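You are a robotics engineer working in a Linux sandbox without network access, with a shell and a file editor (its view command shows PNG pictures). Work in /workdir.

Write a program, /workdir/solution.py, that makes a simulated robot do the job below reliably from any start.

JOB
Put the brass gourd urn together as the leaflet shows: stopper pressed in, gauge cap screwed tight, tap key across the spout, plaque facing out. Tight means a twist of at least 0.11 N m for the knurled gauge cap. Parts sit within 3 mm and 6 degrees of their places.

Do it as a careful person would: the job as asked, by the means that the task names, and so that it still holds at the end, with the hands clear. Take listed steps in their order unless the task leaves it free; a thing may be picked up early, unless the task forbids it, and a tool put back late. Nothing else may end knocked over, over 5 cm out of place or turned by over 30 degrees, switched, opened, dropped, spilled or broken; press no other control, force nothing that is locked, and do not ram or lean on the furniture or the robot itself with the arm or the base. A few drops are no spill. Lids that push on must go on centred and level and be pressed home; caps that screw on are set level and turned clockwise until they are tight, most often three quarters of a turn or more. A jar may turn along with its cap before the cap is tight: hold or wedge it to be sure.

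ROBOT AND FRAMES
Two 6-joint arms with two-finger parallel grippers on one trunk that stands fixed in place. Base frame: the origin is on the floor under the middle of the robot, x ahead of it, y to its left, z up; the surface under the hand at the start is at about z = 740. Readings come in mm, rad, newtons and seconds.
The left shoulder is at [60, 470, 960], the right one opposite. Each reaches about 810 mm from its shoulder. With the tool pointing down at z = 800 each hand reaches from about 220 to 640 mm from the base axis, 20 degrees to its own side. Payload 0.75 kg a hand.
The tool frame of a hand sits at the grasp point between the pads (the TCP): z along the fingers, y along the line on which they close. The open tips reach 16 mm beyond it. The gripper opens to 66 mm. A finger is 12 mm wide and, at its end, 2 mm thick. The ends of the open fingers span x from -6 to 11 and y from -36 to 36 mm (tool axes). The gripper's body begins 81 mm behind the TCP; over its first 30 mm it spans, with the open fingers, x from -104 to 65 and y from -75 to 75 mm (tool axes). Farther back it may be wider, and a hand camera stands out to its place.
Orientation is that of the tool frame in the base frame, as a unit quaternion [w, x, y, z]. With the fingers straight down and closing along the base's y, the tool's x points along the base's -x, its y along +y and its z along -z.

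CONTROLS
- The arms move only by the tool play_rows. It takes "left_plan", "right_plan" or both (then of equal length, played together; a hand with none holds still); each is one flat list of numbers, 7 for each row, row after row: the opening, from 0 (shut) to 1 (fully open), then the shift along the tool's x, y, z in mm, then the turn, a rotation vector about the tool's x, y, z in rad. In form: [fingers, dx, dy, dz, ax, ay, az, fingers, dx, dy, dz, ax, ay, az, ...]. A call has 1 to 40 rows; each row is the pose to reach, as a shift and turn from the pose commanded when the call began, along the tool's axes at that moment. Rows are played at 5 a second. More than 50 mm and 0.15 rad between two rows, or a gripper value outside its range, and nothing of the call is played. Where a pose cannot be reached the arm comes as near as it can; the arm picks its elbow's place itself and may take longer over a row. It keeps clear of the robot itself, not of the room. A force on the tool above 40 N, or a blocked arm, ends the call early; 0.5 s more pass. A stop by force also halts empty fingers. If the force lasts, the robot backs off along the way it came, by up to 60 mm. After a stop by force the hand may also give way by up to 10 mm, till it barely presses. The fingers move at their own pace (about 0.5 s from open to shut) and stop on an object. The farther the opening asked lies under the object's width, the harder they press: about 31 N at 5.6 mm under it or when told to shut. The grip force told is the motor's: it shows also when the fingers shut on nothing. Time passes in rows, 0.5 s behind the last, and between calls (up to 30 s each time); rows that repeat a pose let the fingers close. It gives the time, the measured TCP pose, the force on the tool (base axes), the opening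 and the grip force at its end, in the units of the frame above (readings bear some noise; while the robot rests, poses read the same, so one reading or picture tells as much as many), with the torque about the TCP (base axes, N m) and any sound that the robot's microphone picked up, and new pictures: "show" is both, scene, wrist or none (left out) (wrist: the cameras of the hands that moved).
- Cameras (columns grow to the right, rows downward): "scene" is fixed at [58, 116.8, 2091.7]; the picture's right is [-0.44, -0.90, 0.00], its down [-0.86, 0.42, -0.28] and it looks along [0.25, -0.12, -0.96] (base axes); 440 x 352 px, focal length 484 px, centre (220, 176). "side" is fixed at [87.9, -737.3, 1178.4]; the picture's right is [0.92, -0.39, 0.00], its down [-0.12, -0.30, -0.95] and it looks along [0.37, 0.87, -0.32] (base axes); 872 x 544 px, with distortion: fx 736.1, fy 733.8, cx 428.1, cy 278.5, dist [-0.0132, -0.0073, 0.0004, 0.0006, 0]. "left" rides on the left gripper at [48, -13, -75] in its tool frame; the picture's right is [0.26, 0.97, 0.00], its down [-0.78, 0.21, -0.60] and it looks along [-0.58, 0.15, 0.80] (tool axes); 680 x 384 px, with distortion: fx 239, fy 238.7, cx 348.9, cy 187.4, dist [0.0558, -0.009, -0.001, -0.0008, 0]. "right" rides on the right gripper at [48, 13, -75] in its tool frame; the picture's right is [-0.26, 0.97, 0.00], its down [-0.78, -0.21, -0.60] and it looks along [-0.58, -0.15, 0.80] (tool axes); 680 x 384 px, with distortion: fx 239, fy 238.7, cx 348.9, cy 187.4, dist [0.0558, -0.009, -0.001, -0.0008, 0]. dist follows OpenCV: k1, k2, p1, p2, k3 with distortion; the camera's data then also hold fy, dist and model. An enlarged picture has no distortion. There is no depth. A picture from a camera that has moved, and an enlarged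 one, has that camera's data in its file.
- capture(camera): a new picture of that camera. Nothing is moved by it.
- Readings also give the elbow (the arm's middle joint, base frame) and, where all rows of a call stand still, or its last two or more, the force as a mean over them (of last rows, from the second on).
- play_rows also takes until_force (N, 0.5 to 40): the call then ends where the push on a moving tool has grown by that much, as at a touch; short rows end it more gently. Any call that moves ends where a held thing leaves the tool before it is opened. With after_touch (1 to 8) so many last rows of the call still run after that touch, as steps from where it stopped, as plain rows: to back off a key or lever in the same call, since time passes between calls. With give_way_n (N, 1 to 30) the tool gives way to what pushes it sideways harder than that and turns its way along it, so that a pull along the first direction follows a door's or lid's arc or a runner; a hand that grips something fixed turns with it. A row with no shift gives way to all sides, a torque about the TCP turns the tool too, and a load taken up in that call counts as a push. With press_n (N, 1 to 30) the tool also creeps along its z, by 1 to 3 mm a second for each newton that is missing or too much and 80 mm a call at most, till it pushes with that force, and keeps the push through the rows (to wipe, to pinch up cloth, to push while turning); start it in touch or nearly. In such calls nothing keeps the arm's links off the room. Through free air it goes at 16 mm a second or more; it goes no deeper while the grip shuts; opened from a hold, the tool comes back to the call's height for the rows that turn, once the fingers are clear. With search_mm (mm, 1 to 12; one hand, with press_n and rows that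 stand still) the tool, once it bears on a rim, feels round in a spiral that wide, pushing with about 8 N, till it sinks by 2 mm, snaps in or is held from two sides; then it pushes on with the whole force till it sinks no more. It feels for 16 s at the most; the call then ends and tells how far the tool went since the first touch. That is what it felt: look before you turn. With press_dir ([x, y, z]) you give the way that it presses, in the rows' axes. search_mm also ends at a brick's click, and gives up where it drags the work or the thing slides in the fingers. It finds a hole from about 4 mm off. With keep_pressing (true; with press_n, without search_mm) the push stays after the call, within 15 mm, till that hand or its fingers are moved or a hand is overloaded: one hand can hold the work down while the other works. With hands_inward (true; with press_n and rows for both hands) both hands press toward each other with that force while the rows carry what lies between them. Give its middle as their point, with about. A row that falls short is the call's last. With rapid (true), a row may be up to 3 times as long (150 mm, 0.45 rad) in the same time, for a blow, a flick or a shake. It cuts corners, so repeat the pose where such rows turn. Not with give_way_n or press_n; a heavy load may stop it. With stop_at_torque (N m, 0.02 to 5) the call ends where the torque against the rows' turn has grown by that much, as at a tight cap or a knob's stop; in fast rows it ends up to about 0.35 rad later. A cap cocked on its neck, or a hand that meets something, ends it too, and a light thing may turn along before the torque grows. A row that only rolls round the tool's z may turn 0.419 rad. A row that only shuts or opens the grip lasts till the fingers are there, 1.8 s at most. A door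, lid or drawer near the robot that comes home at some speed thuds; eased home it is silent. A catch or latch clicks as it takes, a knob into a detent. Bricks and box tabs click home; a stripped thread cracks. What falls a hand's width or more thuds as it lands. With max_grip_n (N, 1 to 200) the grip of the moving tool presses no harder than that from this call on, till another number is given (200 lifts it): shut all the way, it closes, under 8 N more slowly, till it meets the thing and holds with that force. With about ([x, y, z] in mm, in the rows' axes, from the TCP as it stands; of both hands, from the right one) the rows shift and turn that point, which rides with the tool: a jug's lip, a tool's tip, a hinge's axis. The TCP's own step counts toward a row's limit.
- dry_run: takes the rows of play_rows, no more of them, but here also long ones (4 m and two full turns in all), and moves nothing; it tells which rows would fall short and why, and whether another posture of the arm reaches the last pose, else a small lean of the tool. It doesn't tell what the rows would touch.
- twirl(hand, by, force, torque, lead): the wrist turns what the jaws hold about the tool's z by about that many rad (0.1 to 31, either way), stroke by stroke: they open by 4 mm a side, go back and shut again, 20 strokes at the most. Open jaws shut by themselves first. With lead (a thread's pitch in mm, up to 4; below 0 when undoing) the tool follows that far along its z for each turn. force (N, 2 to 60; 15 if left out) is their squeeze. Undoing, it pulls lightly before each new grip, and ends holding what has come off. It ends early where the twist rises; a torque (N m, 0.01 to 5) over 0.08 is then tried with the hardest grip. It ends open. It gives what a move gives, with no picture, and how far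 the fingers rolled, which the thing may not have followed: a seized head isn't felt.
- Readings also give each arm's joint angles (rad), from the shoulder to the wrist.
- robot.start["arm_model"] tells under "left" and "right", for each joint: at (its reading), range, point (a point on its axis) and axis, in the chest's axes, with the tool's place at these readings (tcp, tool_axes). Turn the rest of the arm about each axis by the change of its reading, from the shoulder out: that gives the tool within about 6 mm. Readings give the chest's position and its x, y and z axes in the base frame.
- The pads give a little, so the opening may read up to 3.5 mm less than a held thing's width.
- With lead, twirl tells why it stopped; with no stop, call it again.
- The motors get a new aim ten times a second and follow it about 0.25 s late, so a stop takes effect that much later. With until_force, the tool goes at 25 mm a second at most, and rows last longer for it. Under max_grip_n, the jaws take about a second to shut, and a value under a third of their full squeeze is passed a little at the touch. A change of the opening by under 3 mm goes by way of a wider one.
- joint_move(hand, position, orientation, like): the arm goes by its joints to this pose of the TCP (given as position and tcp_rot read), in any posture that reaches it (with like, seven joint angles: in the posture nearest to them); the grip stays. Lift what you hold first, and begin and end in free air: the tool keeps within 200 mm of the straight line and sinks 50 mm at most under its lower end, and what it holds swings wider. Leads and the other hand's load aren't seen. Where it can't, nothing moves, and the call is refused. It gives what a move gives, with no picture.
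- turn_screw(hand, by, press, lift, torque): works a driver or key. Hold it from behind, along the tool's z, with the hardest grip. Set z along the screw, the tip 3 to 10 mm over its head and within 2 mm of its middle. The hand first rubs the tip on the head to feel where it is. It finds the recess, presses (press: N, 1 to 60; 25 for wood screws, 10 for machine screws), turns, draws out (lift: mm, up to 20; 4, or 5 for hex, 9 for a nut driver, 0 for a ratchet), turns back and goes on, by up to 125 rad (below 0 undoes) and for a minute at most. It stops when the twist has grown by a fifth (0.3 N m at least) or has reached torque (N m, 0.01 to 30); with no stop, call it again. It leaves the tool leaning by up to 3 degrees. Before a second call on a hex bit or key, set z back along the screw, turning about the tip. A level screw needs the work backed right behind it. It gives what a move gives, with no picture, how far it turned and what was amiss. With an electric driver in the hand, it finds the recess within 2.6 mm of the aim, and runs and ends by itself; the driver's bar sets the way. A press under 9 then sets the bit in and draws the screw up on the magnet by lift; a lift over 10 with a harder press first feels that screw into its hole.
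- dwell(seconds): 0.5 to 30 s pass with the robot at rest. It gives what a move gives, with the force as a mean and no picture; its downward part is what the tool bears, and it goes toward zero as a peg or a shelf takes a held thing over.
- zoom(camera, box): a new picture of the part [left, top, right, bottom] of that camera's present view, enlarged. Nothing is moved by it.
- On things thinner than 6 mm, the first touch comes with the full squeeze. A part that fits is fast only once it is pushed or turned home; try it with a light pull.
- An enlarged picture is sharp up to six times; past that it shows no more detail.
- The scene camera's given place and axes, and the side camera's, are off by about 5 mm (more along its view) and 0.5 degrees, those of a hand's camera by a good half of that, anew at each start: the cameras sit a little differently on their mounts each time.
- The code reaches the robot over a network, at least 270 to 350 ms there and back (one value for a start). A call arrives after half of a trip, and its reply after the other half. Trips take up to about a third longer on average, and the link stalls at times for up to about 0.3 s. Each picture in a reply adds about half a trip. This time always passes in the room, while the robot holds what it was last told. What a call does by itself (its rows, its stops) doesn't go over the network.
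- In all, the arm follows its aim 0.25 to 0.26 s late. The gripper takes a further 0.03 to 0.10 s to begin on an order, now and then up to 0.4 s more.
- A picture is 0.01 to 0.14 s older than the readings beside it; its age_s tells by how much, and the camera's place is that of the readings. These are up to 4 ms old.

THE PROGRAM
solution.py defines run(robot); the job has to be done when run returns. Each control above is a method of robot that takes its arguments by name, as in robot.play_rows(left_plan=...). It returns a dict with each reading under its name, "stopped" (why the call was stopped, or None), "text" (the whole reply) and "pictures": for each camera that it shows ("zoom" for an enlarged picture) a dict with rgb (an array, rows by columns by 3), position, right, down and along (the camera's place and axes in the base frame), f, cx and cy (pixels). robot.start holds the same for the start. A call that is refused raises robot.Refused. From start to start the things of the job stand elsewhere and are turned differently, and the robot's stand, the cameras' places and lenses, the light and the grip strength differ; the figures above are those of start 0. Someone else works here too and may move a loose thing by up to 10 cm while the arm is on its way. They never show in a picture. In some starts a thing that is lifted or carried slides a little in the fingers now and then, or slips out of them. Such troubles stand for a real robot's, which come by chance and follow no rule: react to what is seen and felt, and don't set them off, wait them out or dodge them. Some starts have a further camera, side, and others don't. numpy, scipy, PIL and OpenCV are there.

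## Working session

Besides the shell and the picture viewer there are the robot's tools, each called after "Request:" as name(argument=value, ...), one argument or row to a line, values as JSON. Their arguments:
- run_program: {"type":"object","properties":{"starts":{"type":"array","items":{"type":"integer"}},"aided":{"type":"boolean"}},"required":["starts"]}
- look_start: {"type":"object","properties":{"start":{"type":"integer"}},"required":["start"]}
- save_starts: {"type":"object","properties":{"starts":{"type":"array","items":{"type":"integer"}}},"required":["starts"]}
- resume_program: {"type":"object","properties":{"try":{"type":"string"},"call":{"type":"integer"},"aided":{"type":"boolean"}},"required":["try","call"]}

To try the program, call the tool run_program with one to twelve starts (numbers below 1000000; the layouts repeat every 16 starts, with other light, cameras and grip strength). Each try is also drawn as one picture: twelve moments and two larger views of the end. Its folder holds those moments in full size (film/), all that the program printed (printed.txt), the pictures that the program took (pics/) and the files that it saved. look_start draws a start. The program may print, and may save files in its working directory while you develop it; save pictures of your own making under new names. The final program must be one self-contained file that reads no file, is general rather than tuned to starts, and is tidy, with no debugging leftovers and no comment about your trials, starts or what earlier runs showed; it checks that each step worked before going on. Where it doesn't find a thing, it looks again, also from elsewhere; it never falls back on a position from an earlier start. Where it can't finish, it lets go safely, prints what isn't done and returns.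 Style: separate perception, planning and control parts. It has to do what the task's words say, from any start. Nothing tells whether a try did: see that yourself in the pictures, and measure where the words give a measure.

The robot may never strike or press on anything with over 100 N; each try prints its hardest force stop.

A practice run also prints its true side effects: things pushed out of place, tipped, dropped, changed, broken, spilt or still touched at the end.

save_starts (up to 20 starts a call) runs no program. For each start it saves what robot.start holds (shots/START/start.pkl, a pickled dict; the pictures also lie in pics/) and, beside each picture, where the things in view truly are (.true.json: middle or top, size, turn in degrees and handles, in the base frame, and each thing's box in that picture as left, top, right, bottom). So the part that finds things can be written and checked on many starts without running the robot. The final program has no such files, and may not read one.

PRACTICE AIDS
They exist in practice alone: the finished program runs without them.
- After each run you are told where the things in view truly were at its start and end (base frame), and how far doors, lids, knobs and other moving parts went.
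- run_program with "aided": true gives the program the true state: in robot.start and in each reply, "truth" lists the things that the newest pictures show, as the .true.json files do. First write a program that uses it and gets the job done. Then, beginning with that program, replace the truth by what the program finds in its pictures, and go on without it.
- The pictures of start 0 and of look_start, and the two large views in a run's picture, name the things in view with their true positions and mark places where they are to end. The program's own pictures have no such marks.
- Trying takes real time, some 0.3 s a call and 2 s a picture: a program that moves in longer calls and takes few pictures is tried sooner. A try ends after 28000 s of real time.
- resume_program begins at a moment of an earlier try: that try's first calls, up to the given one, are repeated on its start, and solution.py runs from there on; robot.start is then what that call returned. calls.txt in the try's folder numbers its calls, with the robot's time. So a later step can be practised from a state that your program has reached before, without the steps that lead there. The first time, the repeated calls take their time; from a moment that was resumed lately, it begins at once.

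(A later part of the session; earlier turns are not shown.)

View /tmp/m.png

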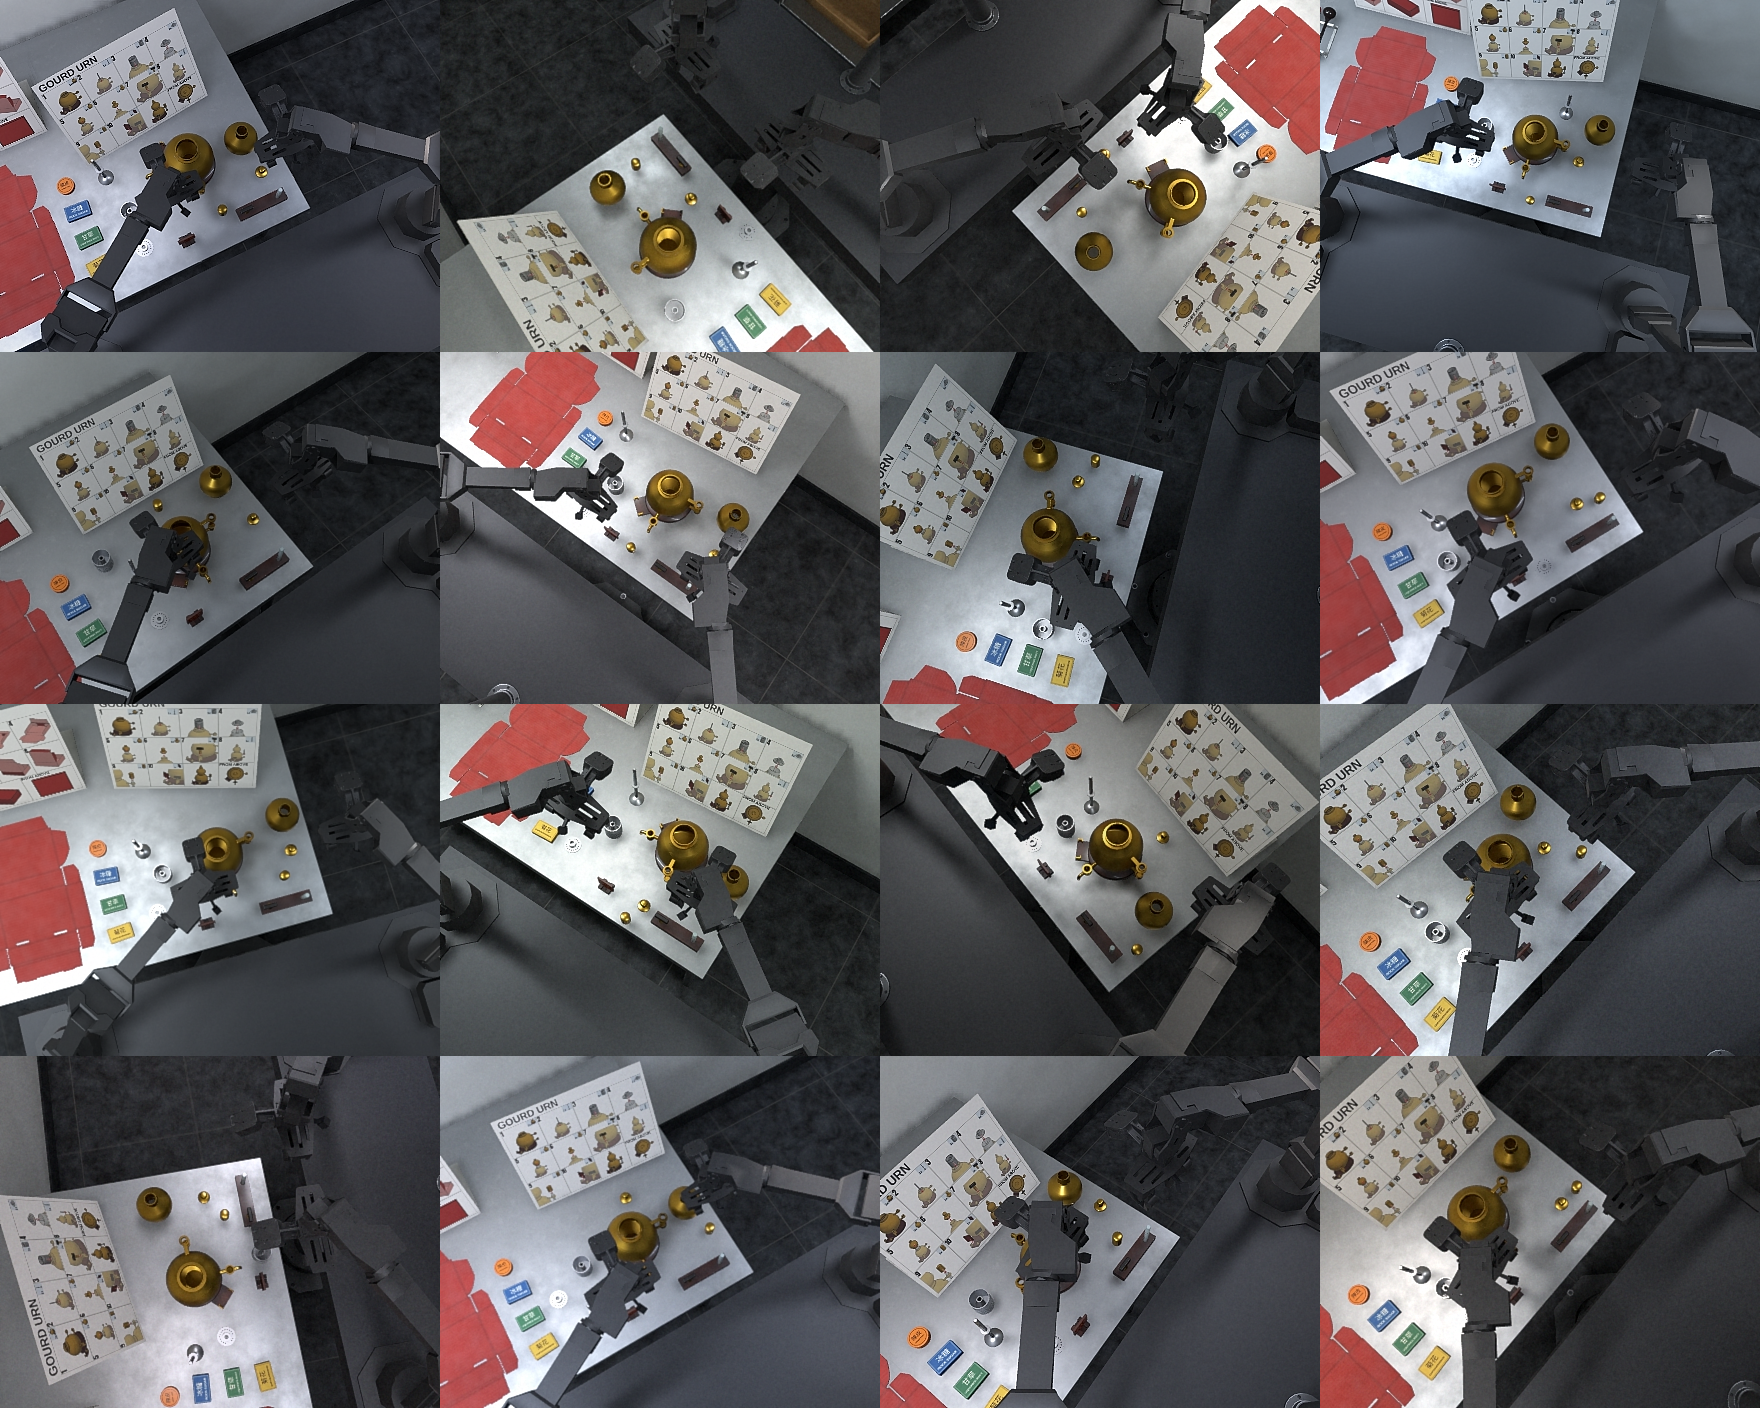

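```bash
cd /workdir; cat > mont.py <<'EOF'
import sys
from PIL import Image
def mont(files,out,cols=2,scale=1.0):
    ims=[Image.open(f).convert('RGB') for f in files]
    W=max(i.size[0] for i in ims); H=max(i.size[1] for i in ims)
    rows=(len(ims)+cols-1)//cols
    M=Image.new('RGB',(W*cols,H*rows))
    for i,im in enumerate(ims): M.paste(im,((i%cols)*W,(i//cols)*H))
    if scale!=1: M=M.resize((int(M.size[0]*scale),int(M.size[1]*scale)),Image.LANCZOS)
    M.save(out)
if __name__=='__main__':
    mont(sys.argv[4:],sys.argv[1],int(sys.argv[2]),float(sys.argv[3]))
EOF
P=runs/002_start0/pics; python3 mont.py /tmp/m.png 2 1 $P/002_zoom.png $P/003_zoom.png $P/004_zoom.png $P/005_zoom.png $P/006_zoom.png $P/007_zoom.png; cat $P/002_zoom.json; cat runs/002_start0/calls.txt;  python3 mont.py /tmp/m2.png 4 0.5 $(for i in $(seq 0 15); do echo shots/$i/pics/000_side.png; done)
```

```text
{"position": [87.9, -737.3, 1178.4], "right": [0.9225, -0.386, 0.0], "down": [-0.1245, -0.2976, -0.9465], "along": [0.3654, 0.8732, -0.3226], "f": 3323.8, "cx": -386.5, "cy": 628.7, "age_s": 0.108}1 0.2 s zoom
2 0.8 s zoom
3 1.3 s zoom
4 1.9 s zoom
5 2.6 s zoom
6 3.2 s zoom
7 3.7 s zoom
8 4.3 s zoom
9 4.8 s zoom
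10 5.4 s zoom
11 5.9 s zoom
12 6.5 s zoom
13 7.0 s zoom
14 7.5 s zoom
15 8.1 s zoom
```

View /tmp/m.png

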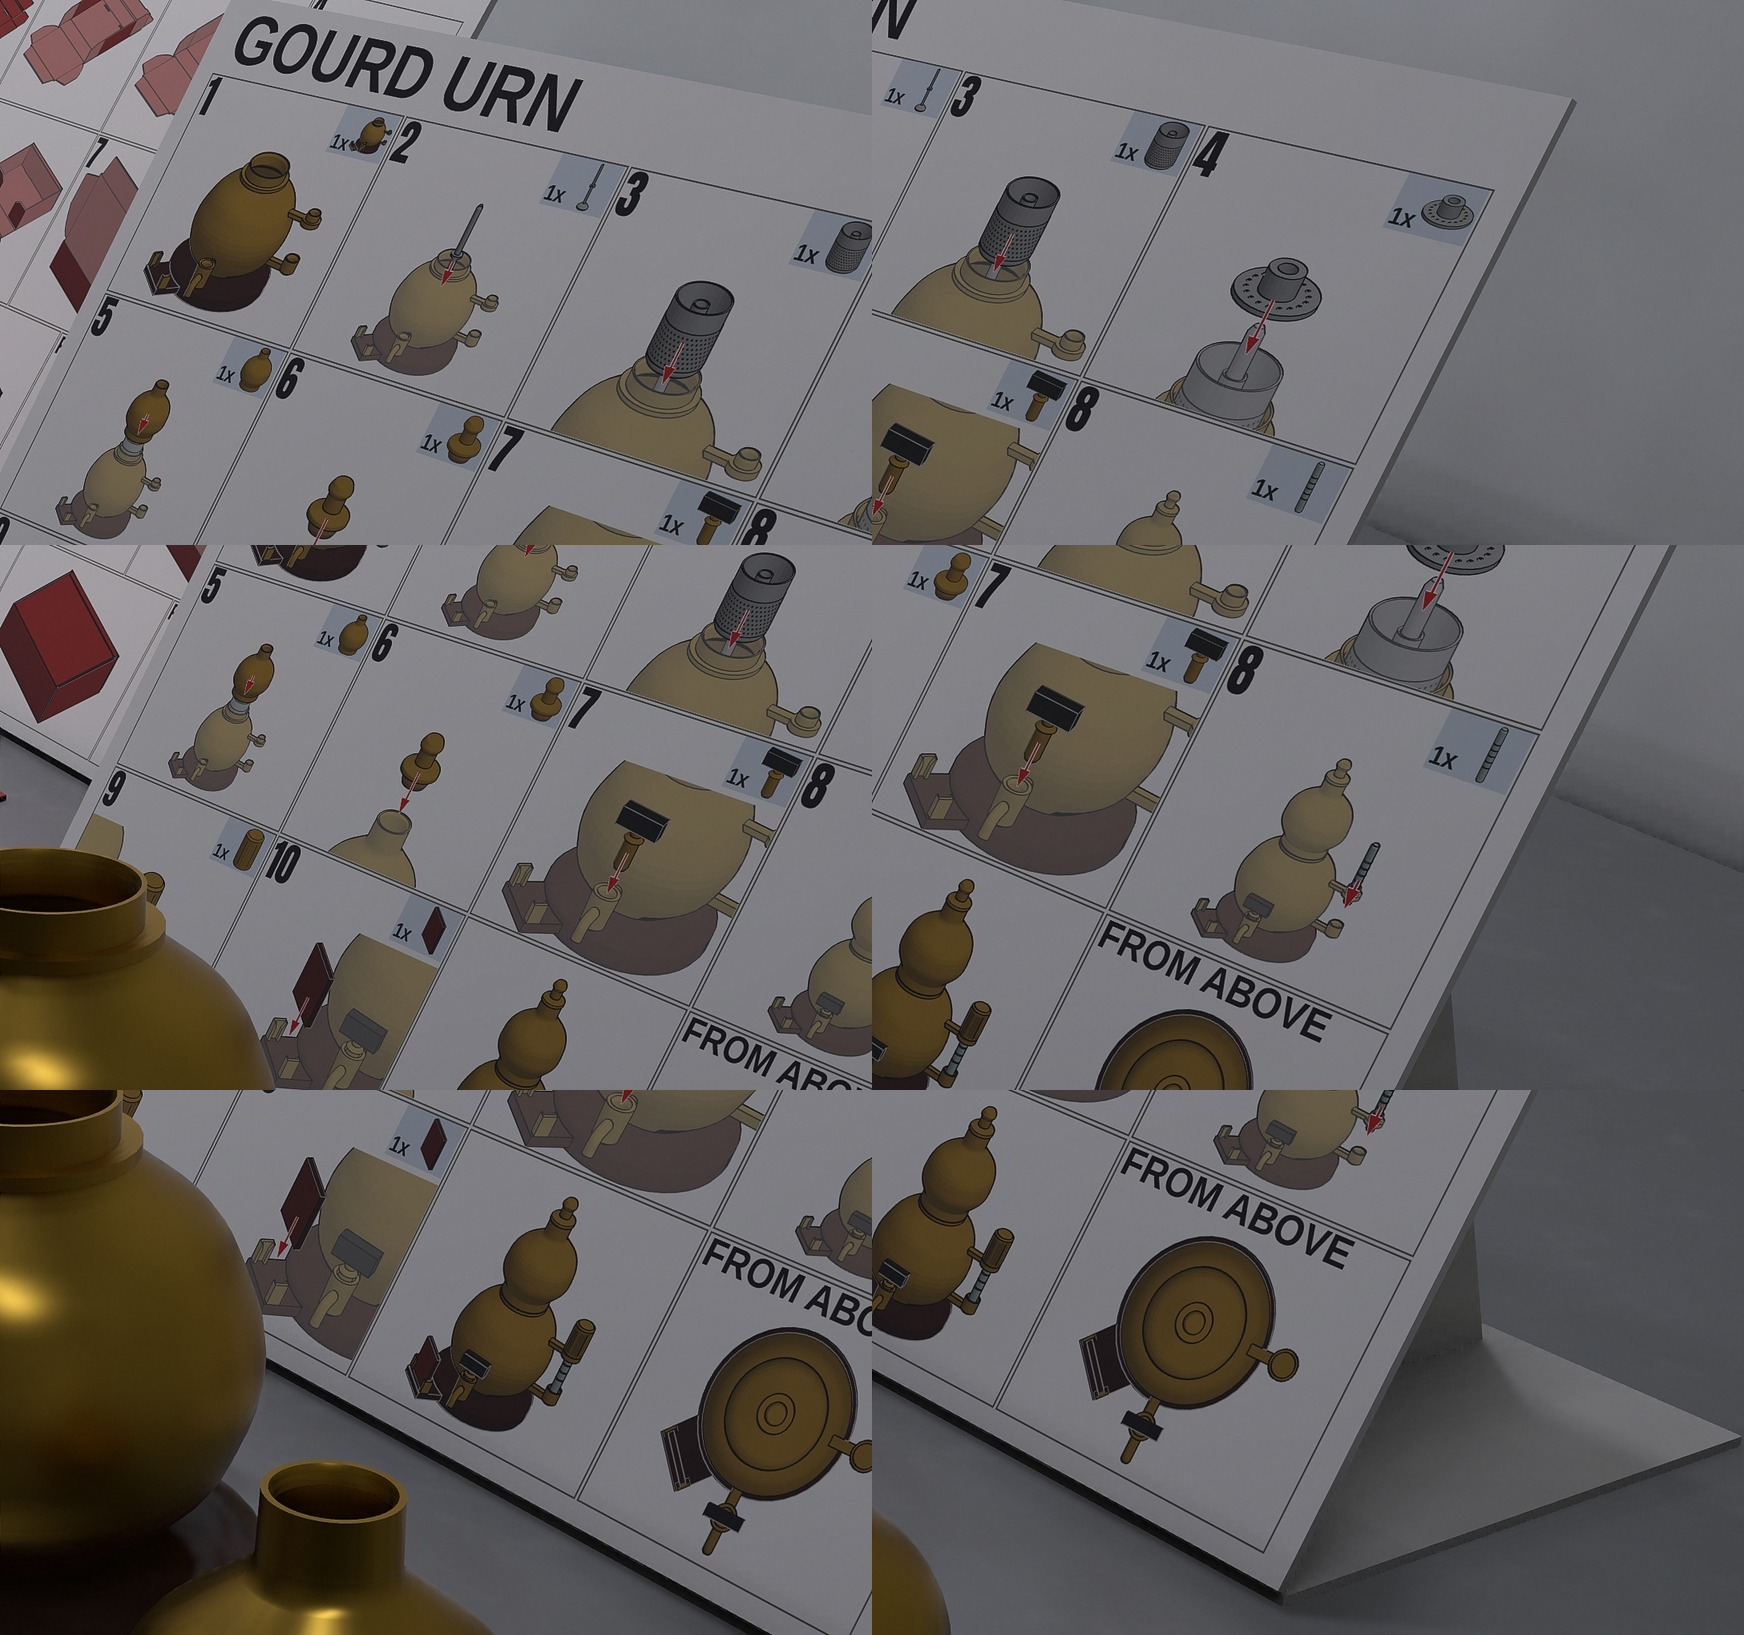

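View /tmp/m2.png

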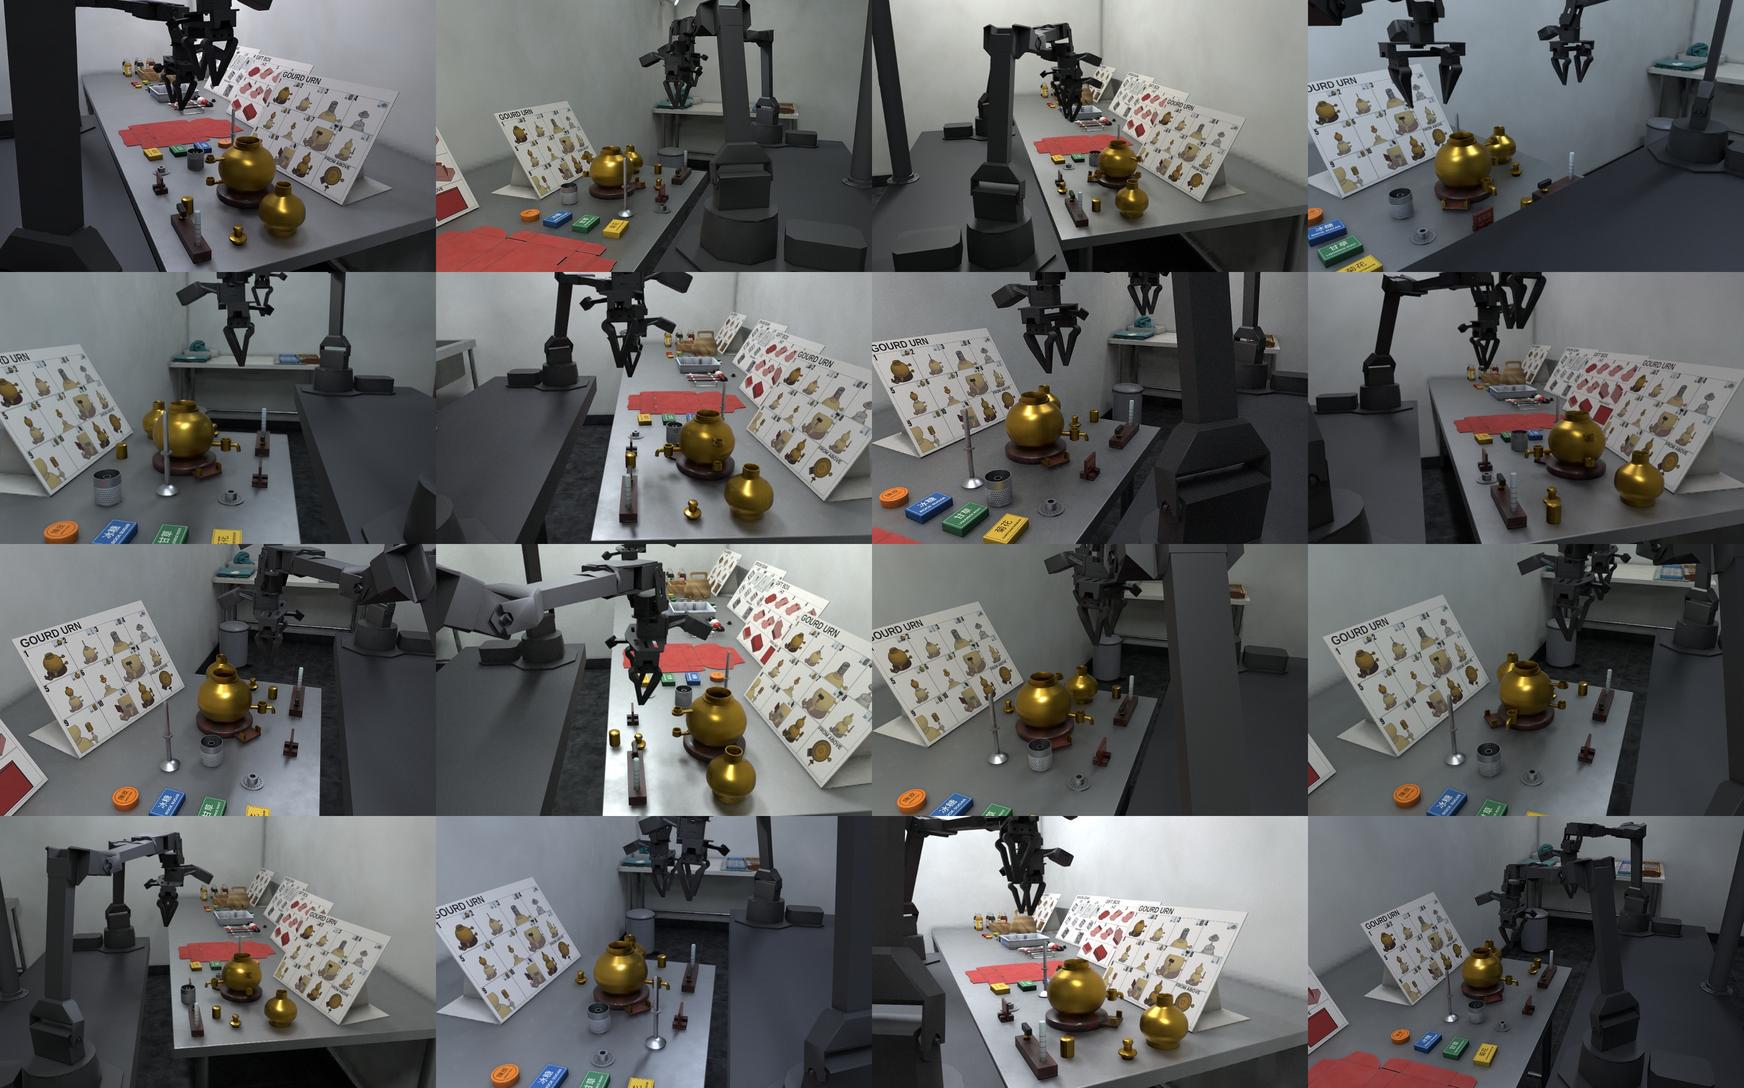

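```bash
cd /workdir; cat > solution.py <<'EOF'
import numpy as np, os, sys, time
from scipy.spatial.transform import Rotation as Rot
def pose(r,h):
    q=r[h+'_tcp_rot']; return np.array(r[h+'_position']),Rot.from_quat([q[1],q[2],q[3],q[0]])
def run(robot):
    print(os.getcwd(), sys.version, os.cpu_count())
    h='left'
    r=robot.play_rows(left_plan=[1,0,0,0,0,0,0]*3)
    print(r['text']); print({k:v for k,v in r.items() if k!='text'})
    print(robot.dry_run(left_plan=[1,0,0,-40,0,0,0, 1,-700,0,-40,0,0,0]))
    r=robot.play_rows(left_plan=[1,0,0,-40,0,0,0,1,0,0,-80,0,0,0])
    print(r['text'])
    p0,R0=pose(r,h)
    r=robot.dwell(seconds=1); print(pose(r,h)[0]-p0)
    for ax in range(3):
        for step in (1,)*8+(-1,)*10+(2,):
            d=[0,0,0]; d[ax]=step
            r=robot.play_rows(left_plan=[1,*d,0,0,0])
            p,R=pose(r,h)
            print(ax,step,np.round(p-p0,1),np.round(np.degrees((R*R0.inv()).as_rotvec()),2),r['left_ft_force'],r['t'])
    t=time.time(); r=robot.capture(camera='left'); print(time.time()-t, r['text'], {k:v for k,v in r['pictures']['left'].items() if k!='rgb'})
    t=time.time(); r=robot.zoom(camera='left',box=[200,50,500,350]); print(time.time()-t, r['text'], r['pictures']['zoom']['rgb'].shape,{k:v for k,v in r['pictures']['zoom'].items() if k!='rgb'}, list(r))
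    t=time.time(); r=robot.zoom(camera='left',box=[0,0,680,384]); print(time.time()-t, r['text'], r['pictures']['zoom']['rgb'].shape,{k:v for k,v in r['pictures']['zoom'].items() if k!='rgb'})
    t=time.time(); r=robot.zoom(camera='left',box=[300,100,350,300]); print(time.time()-t, r['text'], r['pictures']['zoom']['rgb'].shape,{k:v for k,v in r['pictures']['zoom'].items() if k!='rgb'})
    t=time.time(); r=robot.zoom(camera='left',box=[300,100,340,140]); print(time.time()-t, r['text'], r['pictures']['zoom']['rgb'].shape,{k:v for k,v in r['pictures']['zoom'].items() if k!='rgb'})
    open('test.txt','w').write('hi')
EOF
```

```text
(no output)
```

Request:
run_program(
  starts=[0],
)

```text
start 0: the program ran to its end; ended at 69 s after 66 calls; force stops 0; side effects: none; picture: runs/003_start0/film.png
truly, at the start (base frame, mm): brass gourd urn middle [478.0, 39.0, 814.0], turned 176.0 degrees; riser stem middle [555.0, 247.0, 822.0], turned 122.0 degrees; herb basket middle [420.0, 219.0, 767.0], turned 10.0 degrees; spreader disc middle [318.0, 227.0, 748.0], turned 139.0 degrees; brass dome middle [481.0, -155.0, 792.0], turned -34.0 degrees; tap key middle [284.0, -75.0, 767.0], turned -90.0 degrees; sight tube middle [284.0, -175.0, 789.0], turned 90.0 degrees; red tea plaque middle [284.0, 110.0, 766.0], turned -90.0 degrees; brass stopper middle [371.0, -169.0, 759.0], turned 67.0 degrees; knurled gauge cap middle [316.0, -16.0, 758.0], turned 158.0 degrees; yellow packet middle [324.0, 355.0, 749.0], turned -86.0 degrees; green packet middle [409.0, 355.0, 749.0], turned -90.0 degrees; blue packet middle [494.0, 355.0, 749.0], turned -94.0 degrees; gourd urn leaflet middle [731.0, 87.0, 873.0], turned -82.0 degrees; orange tin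 middle [579.0, 360.0, 749.0], turned -90.0 degrees; red gift box right front ear middle [339.0, 454.0, 741.0], turned to -0.0 degrees (shut 90.0, open 0.0)
truly, at the end (base frame, mm): brass gourd urn middle [478.0, 39.0, 814.0], turned 176.0 degrees; riser stem middle [555.0, 247.0, 822.0], turned 122.0 degrees; herb basket middle [420.0, 219.0, 767.0], turned 10.0 degrees; spreader disc middle [318.0, 227.0, 748.0], turned 139.0 degrees; brass dome middle [481.0, -155.0, 792.0], turned -34.0 degrees; tap key middle [284.0, -75.0, 767.0], turned -90.0 degrees; sight tube middle [284.0, -175.0, 789.0], turned 90.0 degrees; red tea plaque middle [284.0, 110.0, 766.0], turned -90.0 degrees; brass stopper middle [371.0, -169.0, 759.0], turned 67.0 degrees; knurled gauge cap middle [316.0, -16.0, 758.0], turned 158.0 degrees; yellow packet middle [324.0, 355.0, 749.0], turned -86.0 degrees; green packet middle [409.0, 355.0, 749.0], turned -90.0 degrees; blue packet middle [494.0, 355.0, 749.0], turned -94.0 degrees
truly, parts that move: red gift box right front ear turns from 90 (shut) to 0 (open) degrees: -0 at the start, -0 to -0 on the way, -0 at the end
.6, 2.8] 51.8
2 1 [ 2.2 -2.5 -3. ] [-0.11  0.    0.  ] [3.3, -4.0, 2.9] 52.9
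2 1 [ 2.4 -2.8 -4.2] [-0.11  0.    0.  ] [3.2, -5.6, 3.2] 54.0
2 -1 [ 2.2 -2.5 -4.3] [-0.11  0.    0.  ] [1.1, -1.3, 1.1] 55.0
2 -1 [ 2.2 -2.5 -4.3] [-0.11  0.    0.  ] [0.4, -0.5, -0.2] 56.1
2 -1 [ 1.4 -1.7 -4.3] [0.11 0.23 0.  ] [-3.6, 4.1, -3.3] 57.2
2 -1 [ 1.2 -1.3 -3.4] [0.23 0.34 0.  ] [-3.5, 4.5, -3.9] 58.2
2 -1 [ 1.2 -1.3 -1.7] [0.11 0.23 0.  ] [-3.9, 4.9, -3.7] 59.3
2 -1 [ 1.  -1.6  0.1] [0.11 0.23 0.  ] [-3.7, 5.2, -3.3] 60.4
2 -1 [ 1.2 -1.8  1.7] [0.   0.11 0.  ] [-4.6, 6.0, -4.7] 61.4
2 -1 [ 1.2 -1.6  3.7] [-0.11  0.11  0.  ] [-3.5, 5.0, -3.0] 62.5
2 -1 [ 1.  -1.4  4.2] [0.   0.11 0.  ] [-5.1, 6.2, -3.3] 63.6
2 -1 [ 0.7 -0.9  5.2] [0.   0.23 0.  ] [-5.0, 6.1, -2.6] 64.6
2 2 [ 1.4 -2.2  5.4] [-0.23 -0.11 -0.11] [2.2, -1.0, 0.2] 65.7
0.7007300853729248 taken {'position': array([ 290.9,   87.6, 1134.2]), 'right': array([-0.254,  0.967,  0.018]), 'down': array([0.7825, 0.1946, 0.5914]), 'along': array([ 0.5684,  0.1642, -0.8062]), 'f': 239.0, 'cx': 348.9, 'cy': 187.4, 'fy': 238.7, 'dist': array([ 0.0558, -0.009 , -0.001 , -0.0008,  0.    ]), 'model': 'radial', 'age_s': 0.023}
0.7217164039611816 1.31 times; it has an f, cx and cy of its own (385, 680, 3) {'position': array([ 290.9,   87.6, 1134.1]), 'right': array([-0.2539,  0.967 ,  0.0181]), 'down': array([0.7826, 0.1945, 0.5914]), 'along': array([ 0.5684,  0.1643, -0.8062]), 'f': 312.4, 'cx': 338.3, 'cy': 176.5, 'age_s': 0.027} ['stopped', 'text', '1.31 times; it has an f, cx and cy of its own', 'pictures']
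0.6527814865112305 1.03 times; it has an f, cx and cy of its own (385, 680, 3) {'position': array([ 290.9,   87.6, 1134.1]), 'right': array([-0.2539,  0.967 ,  0.0181]), 'down': array([0.7826, 0.1945, 0.5913]), 'along': array([ 0.5683,  0.1643, -0.8062]), 'f': 246.7, 'cx': 347.0, 'cy': 187.6, 'age_s': 0.031}
0.7121744155883789 1.94 times; it has an f, cx and cy of its own (385, 680, 3) {'position': array([ 290.9,   87.6, 1134. ]), 'right': array([-0.2539,  0.9671,  0.0182]), 'down': array([0.7827, 0.1944, 0.5913]), 'along': array([ 0.5683,  0.1644, -0.8062]), 'f': 463.8, 'cx': 386.1, 'cy': 168.4, 'age_s': 0.045}
0.6773271560668945 9.72 times; it has an f, cx and cy of its own (385, 680, 3) {'position': array([ 290.9,   87.6, 1134. ]), 'right': array([-0.2539,  0.9671,  0.0183]), 'down': array([0.7827, 0.1944, 0.5913]), 'along': array([ 0.5682,  0.1644, -0.8063]), 'f': 2323.8, 'cx': 619.4, 'cy': 843.9, 'age_s': 0.039}
```

Request:
save_starts(
  starts=[16,17,18,19,100,101,102,103,1004,1005,1006,1007,50008,50009,50010,50011],
)

```text
shots/16: start.pkl, pics/000_scene.true.json, pics/000_right.true.json, pics/000_left.true.json, pics/000_side.true.json
shots/17: start.pkl, pics/000_scene.true.json, pics/000_right.true.json, pics/000_left.true.json, pics/000_side.true.json
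shots/18: start.pkl, pics/000_scene.true.json, pics/000_right.true.json, pics/000_left.true.json, pics/000_side.true.json
shots/19: start.pkl, pics/000_scene.true.json, pics/000_right.true.json, pics/000_left.true.json, pics/000_side.true.json
shots/100: start.pkl, pics/000_scene.true.json, pics/000_right.true.json, pics/000_left.true.json, pics/000_side.true.json
shots/101: start.pkl, pics/000_scene.true.json, pics/000_right.true.json, pics/000_left.true.json, pics/000_side.true.json
shots/102: start.pkl, pics/000_scene.true.json, pics/000_right.true.json, pics/000_left.true.json, pics/000_side.true.json
shots/103: start.pkl, pics/000_scene.true.json, pics/000_right.true.json, pics/000_left.true.json, pics/000_side.true.json
shots/1004: start.pkl, pics/000_scene.true.json, pics/000_right.true.json, pics/000_left.true.json, pics/000_side.true.json
shots/1005: start.pkl, pics/000_scene.true.json, pics/000_right.true.json, pics/000_left.true.json, pics/000_side.true.json
shots/1006: start.pkl, pics/000_scene.true.json, pics/000_right.true.json, pics/000_left.true.json, pics/000_side.true.json
shots/1007: start.pkl, pics/000_scene.true.json, pics/000_right.true.json, pics/000_left.true.json, pics/000_side.true.json
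shots/50008: start.pkl, pics/000_scene.true.json, pics/000_right.true.json, pics/000_left.true.json, pics/000_side.true.json
shots/50009: start.pkl, pics/000_scene.true.json, pics/000_right.true.json, pics/000_left.true.json, pics/000_side.true.json
shots/50010: start.pkl, pics/000_scene.true.json, pics/000_right.true.json, pics/000_left.true.json, pics/000_side.true.json
shots/50011: start.pkl, pics/000_scene.true.json, pics/000_right.true.json, pics/000_left.true.json, pics/000_side.true.json
```

```bash
cd /workdir; head -c 9000 runs/003_start0/printed.txt; ls runs/003_start0
```

```text
/workdir/runs/003_start0 3.13.15 (main, Aug  5 2026, 12:25:43) [GCC 15.3.0] 2
t: 1.3
left_position: [337.8, 102.7, 977.9]
left_tcp_rot: [-0.005, 0.001, 1.0, 0.009]
left_ft_force: [1.3, -1.3, -0.4]
left_mean force: [1.16, -1.06, 0.29]
left_moment: [-0.01, 0.09, -0.02]
left_width: 65.9
left_gripper_force: 0.1
left_joint angles: [0.925, 0.382, 0.0, 1.318, -0.002, 1.463, 0.922]
left_elbow: [160.9, 336.0, 1216.0]
right_position: [309.6, -171.5, 1083.3]
right_tcp_rot: [-0.007, -0.001, 1.0, -0.01]
right_ft_force: [-1.0, -2.1, -2.4]
right_mean force: [-1.16, -1.73, -1.48]
right_moment: [0.04, 0.03, 0.05]
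right_width: 65.9
right_gripper_force: 0.0
right_joint angles: [0.874, 0.122, 0.0, 1.34, -0.002, 1.703, 0.871]
right_elbow: [121.1, -397.0, 1250.8]
left joints allow a turn about the tool's z of: [3.84, -2.094]
chest position: [-0.0, 0.1, 960.0]
chest axes: [[1.0, 0.0, 0.0], [0.0, 1.0, 0.0], [0.0, 0.0, 1.0]]
{'stopped': None, 't': 1.3, 'left_position': [337.8, 102.7, 977.9], 'left_tcp_rot': [-0.005, 0.001, 1.0, 0.009], 'left_ft_force': [1.3, -1.3, -0.4], 'left_mean force': [1.16, -1.06, 0.29], 'left_moment': [-0.01, 0.09, -0.02], 'left_width': 65.9, 'left_gripper_force': 0.1, 'left_joint angles': [0.925, 0.382, 0.0, 1.318, -0.002, 1.463, 0.922], 'left_elbow': [160.9, 336.0, 1216.0], 'right_position': [309.6, -171.5, 1083.3], 'right_tcp_rot': [-0.007, -0.001, 1.0, -0.01], 'right_ft_force': [-1.0, -2.1, -2.4], 'right_mean force': [-1.16, -1.73, -1.48], 'right_moment': [0.04, 0.03, 0.05], 'right_width': 65.9, 'right_gripper_force': 0.0, 'right_joint angles': [0.874, 0.122, 0.0, 1.34, -0.002, 1.703, 0.871], 'right_elbow': [121.1, -397.0, 1250.8], "left joints allow a turn about the tool's z of": [3.84, -2.094], 'chest position': [-0.0, 0.1, 960.0], 'chest axes': [[1.0, 0.0, 0.0], [0.0, 1.0, 0.0], [0.0, 0.0, 1.0]], 'pictures': {}}
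{'stopped': None, 'text': 'left hand would fall short: row 2 (row 2: the arm is stretched; short by 577.0 mm and 0.0 rad; no clear posture reaches the last pose from here)', 'left hand would fall short': 'row 2 (row 2: the arm is stretched; short by 577.0 mm and 0.0 rad; no clear posture reaches the last pose from here)', 'pictures': {}}
t: 2.9
left_position: [336.8, 103.9, 1054.4]
left_tcp_rot: [-0.007, 0.001, 1.0, 0.011]
left_ft_force: [-3.6, 4.9, -2.6]
left_moment: [0.03, -0.04, 0.05]
left_width: 65.9
left_gripper_force: 0.0
left_joint angles: [0.925, 0.38, 0.0, 1.065, -0.002, 1.724, 0.922]
left_elbow: [160.0, 337.1, 1215.9]
right_position: [309.6, -171.5, 1083.4]
right_tcp_rot: [-0.006, -0.002, 1.0, -0.011]
right_ft_force: [-0.9, -1.4, -1.3]
right_moment: [0.07, -0.05, 0.0]
right_width: 65.9
right_gripper_force: 0.0
right_joint angles: [0.874, 0.122, 0.0, 1.34, -0.002, 1.703, 0.871]
right_elbow: [121.1, -397.0, 1250.8]
left joints allow a turn about the tool's z of: [3.84, -2.094]
chest position: [-0.0, 0.1, 960.0]
chest axes: [[1.0, 0.0, 0.0], [0.0, 1.0, 0.0], [0.0, 0.0, 1.0]]
[-0.2  0.   2.1]
0 1 [-0.2  0.   2.3] [-0.11  0.    0.  ] [-3.5, 3.6, -2.0] 5.9
0 1 [-0.1  0.   3.7] [-0.11  0.    0.  ] [-4.2, 7.5, -3.0] 6.9
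0 1 [ 0.1 -0.4  3.8] [-0.11 -0.11 -0.  ] [0.7, 0.5, 0.0] 8.0
0 1 [ 0.2 -0.6  3.9] [-0.11 -0.11 -0.  ] [1.7, -0.4, 1.5] 9.1
0 1 [-0.6 -1.5  3.6] [-0.11 -0.11 -0.  ] [2.6, -2.6, 0.3] 10.1
0 1 [-2.1 -2.6  3.5] [-0.23 -0.11  0.  ] [4.4, -4.3, 1.8] 11.2
0 1 [-2.2 -2.6  3.3] [-0.11 -0.11 -0.  ] [3.9, -3.9, 3.3] 12.3
0 1 [-3.  -2.6  2.9] [-0.11 -0.11 -0.  ] [3.5, -4.7, 3.2] 13.3
0 -1 [-3.1 -2.7  2.8] [-0.11 -0.11 -0.  ] [3.6, -3.8, 3.0] 14.4
0 -1 [-3.4 -2.3  2.7] [-0.11  0.    0.  ] [-1.5, 1.5, -1.1] 15.5
0 -1 [-3.3 -2.4  2.8] [-0.11  0.    0.  ] [1.8, -2.1, 1.1] 16.6
0 -1 [-3.3 -2.4  2.7] [-0.11  0.    0.  ] [-1.9, 3.7, -1.7] 17.7
0 -1 [-3.4 -2.2  3.1] [-0.11  0.    0.  ] [-5.2, 5.4, -3.8] 18.7
0 -1 [-2.9 -2.1  4. ] [-0.11  0.    0.  ] [-5.5, 6.3, -4.0] 19.8
0 -1 [-1.7 -2.2  5. ] [-0.11  0.    0.  ] [-5.5, 6.6, -3.6] 20.9
0 -1 [-1.4 -2.   5.3] [-0.11  0.    0.  ] [-5.5, 7.3, -4.3] 21.9
0 -1 [-0.9 -2.   5.4] [-0.11  0.    0.  ] [-4.1, 4.9, -1.5] 23.0
0 -1 [-0.5 -1.8  5.4] [-0.11 -0.11 -0.  ] [-3.3, 4.8, -2.1] 24.1
0 2 [-0.3 -1.9  5.5] [-0.11 -0.11 -0.  ] [-1.8, 1.3, -1.0] 25.1
1 1 [ 0.4 -2.5  5.5] [-0.34 -0.23 -0.  ] [1.3, -3.2, 3.2] 26.2
1 1 [ 0.2 -1.9  2.9] [-0.11  0.    0.  ] [4.2, -5.7, 3.2] 27.2
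1 1 [ 0.2 -1.8  2.8] [-0.11  0.    0.  ] [3.5, -3.5, 3.0] 28.3
1 1 [ 0.  -1.3  2. ] [0.   0.11 0.  ] [3.9, -6.4, 3.0] 29.4
1 1 [ 0.2 -0.9 -0.2] [0.11 0.23 0.  ] [4.5, -7.4, 3.5] 30.5
1 1 [ 0.9  0.4 -1. ] [0.23 0.23 0.  ] [5.9, -7.1, 3.4] 31.5
1 1 [ 2.   1.6 -1.6] [0.23 0.23 0.  ] [5.9, -6.7, 2.2] 32.6
1 1 [ 1.4  2.4 -1.5] [0.23 0.23 0.  ] [5.1, -8.3, 3.3] 33.7
1 -1 [ 1.3  2.5 -1.5] [0.34 0.34 0.  ] [2.8, -4.1, -0.1] 34.8
1 -1 [ 1.   2.9 -1.1] [0.46 0.34 0.  ] [-1.4, 2.0, -2.8] 35.8
1 -1 [ 1.1  2.9 -0.9] [0.34 0.34 0.  ] [-2.4, 3.0, -2.7] 36.9
1 -1 [1.1 2.6 1.6] [0.23 0.23 0.  ] [-3.0, 5.0, -2.0] 37.9
1 -1 [1.1 2.5 1.9] [0.23 0.23 0.  ] [-3.8, 3.9, -3.3] 39.0
1 -1 [1.7 2.2 3.3] [0.   0.11 0.  ] [-4.1, 6.0, -3.9] 40.1
1 -1 [1.1 1.5 4.5] [-0.11  0.    0.  ] [-4.9, 8.1, -3.7] 41.1
1 -1 [1.7 0.6 4.8] [-0.11  0.    0.  ] [-5.2, 7.5, -4.0] 42.2
1 -1 [ 1.3 -0.7  5. ] [-0.11  0.    0.  ] [-5.0, 7.3, -3.9] 43.3
1 -1 [ 1.6 -1.5  5. ] [-0.11  0.    0.  ] [-5.7, 7.3, -3.9] 44.4
1 2 [ 1.8 -1.9  5.2] [-0.23 -0.11  0.  ] [0.5, -0.4, 0.7] 45.4
2 1 [ 1.7 -2.   5.1] [-0.23 -0.11  0.  ] [0.3, -0.3, 0.8] 46.5
2 1 [ 3.  -2.9  4.9] [-0.57 -0.34  0.  ] [2.3, -1.9, 1.3] 47.5
2 1 [ 2.9 -2.8  4.7] [-0.57 -0.34  0.  ] [1.0, -1.9, 2.9] 48.6
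2 1 [ 2.5 -2.7  0.6] [-0.23 -0.11  0.  ] [3.5, -4.5, 2.8] 49.7
2 1 [ 2.6 -2.9  0.3] [-0.34 -0.23 -0.  ] [2.9, -3.8, 2.6] 50.7
2 1 [ 2.2 -2.5 -2.9] [-0.11  0.    0.  ] [4.3, -4.6, 2.8] 51.8
2 1 [ 2.2 -2.5 -3. ] [-0.11  0.    0.  ] [3.3, -4.0, 2.9] 52.9
2 1 [ 2.4 -2.8 -4.2] [-0.11  0.    0.  ] [3.2, -5.6, 3.2] 54.0
2 -1 [ 2.2 -2.5 -4.3] [-0.11  0.    0.  ] [1.1, -1.3, 1.1] 55.0
2 -1 [ 2.2 -2.5 -4.3] [-0.11  0.    0.  ] [0.4, -0.5, -0.2] 56.1
2 -1 [ 1.4 -1.7 -4.3] [0.11 0.23 0.  ] [-3.6, 4.1, -3.3] 57.2
2 -1 [ 1.2 -1.3 -3.4] [0.23 0.34 0.  ] [-3.5, 4.5, -3.9] 58.2
2 -1 [ 1.2 -1.3 -1.7] [0.11 0.23 0.  ] [-3.9, 4.9, -3.7] 59.3
2 -1 [ 1.  -1.6  0.1] [0.11 0.23 0.  ] [-3.7, 5.2, -3.3] 60.4
2 -1 [ 1.2 -1.8  1.7] [0.   0.11 0.  ] [-4.6, 6.0, -4.7] 61.4
2 -1 [ 1.2 -1.6  3.7] [-0.11  0.11  0.  ] [-3.5, 5.0, -3.0] 62.5
2 -1 [ 1.  -1.4  4.2] [0.   0.11 0.  ] [-5.1, 6.2, -3.3] 63.6
2 -1 [ 0.7 -0.9  5.2] [0.   0.23 0.  ] [-5.0, 6.1, -2.6] 64.6
2 2 [ 1.4 -2.2  5.4] [-0.23 -0.11 -0.11] [2.2, -1.0, 0.2] 65.7
0.7007300853729248 taken {'position': array([ 290.9,   87.6, 1134.2]), 'right': array([-0.254,  0.967,  0.018]), 'down': array([0.7825, 0.1946, 0.5914]), 'along': array([ 0.5684,  0.1642, -0.8062]), 'f': 239.0, 'cx': 348.9, 'cy': 187.4, 'fy': 238.7, 'dist': array([ 0.0558, -0.009 , -0.001 , -0.0008,  0.    ]), 'model': 'radial', 'age_s': 0.023}
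0.7217164039611816 1.31 times; it has an f, cx and cy of its own (385, 680, 3) {'position': array([ 290.9,   87.6, 1134.1]), 'right': array([-0.2539,  0.967 ,  0.0181]), 'down': array([0.7826, 0.1945, 0.5914]), 'along': array([ 0.5684,  0.1643, -0.8062]), 'f': 312.4, 'cx': 338.3, 'cy': 176.5, 'age_s': 0.027} ['stopped', 'text', '1.31 times; it has an f, cx and cy of its own', 'pictures']
0.6527814865112305 1.03 times; it has an f, cx and cy of its own (385, 680, 3) {'position': array([ 290.9,   87.6, 1134.1]), 'right': array([-0.2539,  0.967 ,  0.0181]), 'down': array([0.7826, 0.1945, 0.5913]), 'along': array([ 0.5683,  0.1643, -0.8062]), 'f': 246.7, 'cx': 347.0, 'cy': 187.6, 'age_s': 0.031}
0.7121744155883789 1.94 times; it has an f, cx and cy of its own (385, 680, 3) {'position': array([ 290.9,   87.6, 1134. ]), 'right': array([-0.2539,  0.9671,  0.0182]), 'down': array([0.7827, 0.1944, 0.5913]), 'along': array([ 0.5683,  0.1644, -0.8062]), 'f': 463.8, 'cx': 386.1, 'cy': 168.4, 'age_s': 0.045}
0.6773271560668945 9.72 times; it has an f, cx and cy of its own (385, 680, 3) {'position': array([ 290.9,   87.6, 1134. ]), 'right': array([-0.2539,  0.9671,  0.0183]), 'down': array([0.7827, 0.1944, 0.5913]), 'along': array([ 0.5682,  0.1644, -0.8063]), 'f': 2323.8, 'cx': 619.4, 'cy': 843.9, 'age_s': 0.039}
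calls.txt
film
film.png
pics
printed.txt
solution.py
test.txt
```

```bash
cd /workdir; cat > solution.py <<'EOF'
import numpy as np, pickle
def proj(c,P):
    d=np.array(P,float)-c['position']; z=d@c['along']
    return np.array([c['cx']+c['f']*(d@c['right'])/z, c['cy']+c['f']*(d@c['down'])/z]), z
def run(robot):
    T={t['name']:t for t in robot.start['truth']}
    c=robot.start['pictures']['side']
    out={}
    def shot(name,P,size):
        uv,z=proj(c,P); h=max(size*c['f']/z/2*1.15,45); w=h*1.6
        box=[uv[0]-w,uv[1]-h,uv[0]+w,uv[1]+h]
        box=[int(max(0,box[0])),int(max(0,box[1])),int(min(872,box[2])),int(min(544,box[3]))]
        try:
            r=robot.zoom(camera='side',box=box); out[name]=r['pictures']['zoom']
        except Exception as e: print(name,e)
    for n in ['brass gourd urn','riser stem','herb basket','spreader disc','brass dome','brass stopper','tap key','sight tube','knurled gauge cap','red tea plaque']:
        if n in T: shot(n.split()[-1],T[n]['centre'],T[n]['size'][2]+0.4*T[n]['size'][0])
    u=T['brass gourd urn']; a=np.radians(u['yaw'])
    for nm,ang,r,z in (('tap',-90,95,790),('gauge',0,100,830),('holder',-145,90,760),('neck',0,0,880)):
        b=a+np.radians(ang); shot(nm,[u['centre'][0]+r*np.cos(b),u['centre'][1]+r*np.sin(b),z],90)
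    pickle.dump((out,T),open('geo.pkl','wb'))
EOF
```

```text
(no output)
```

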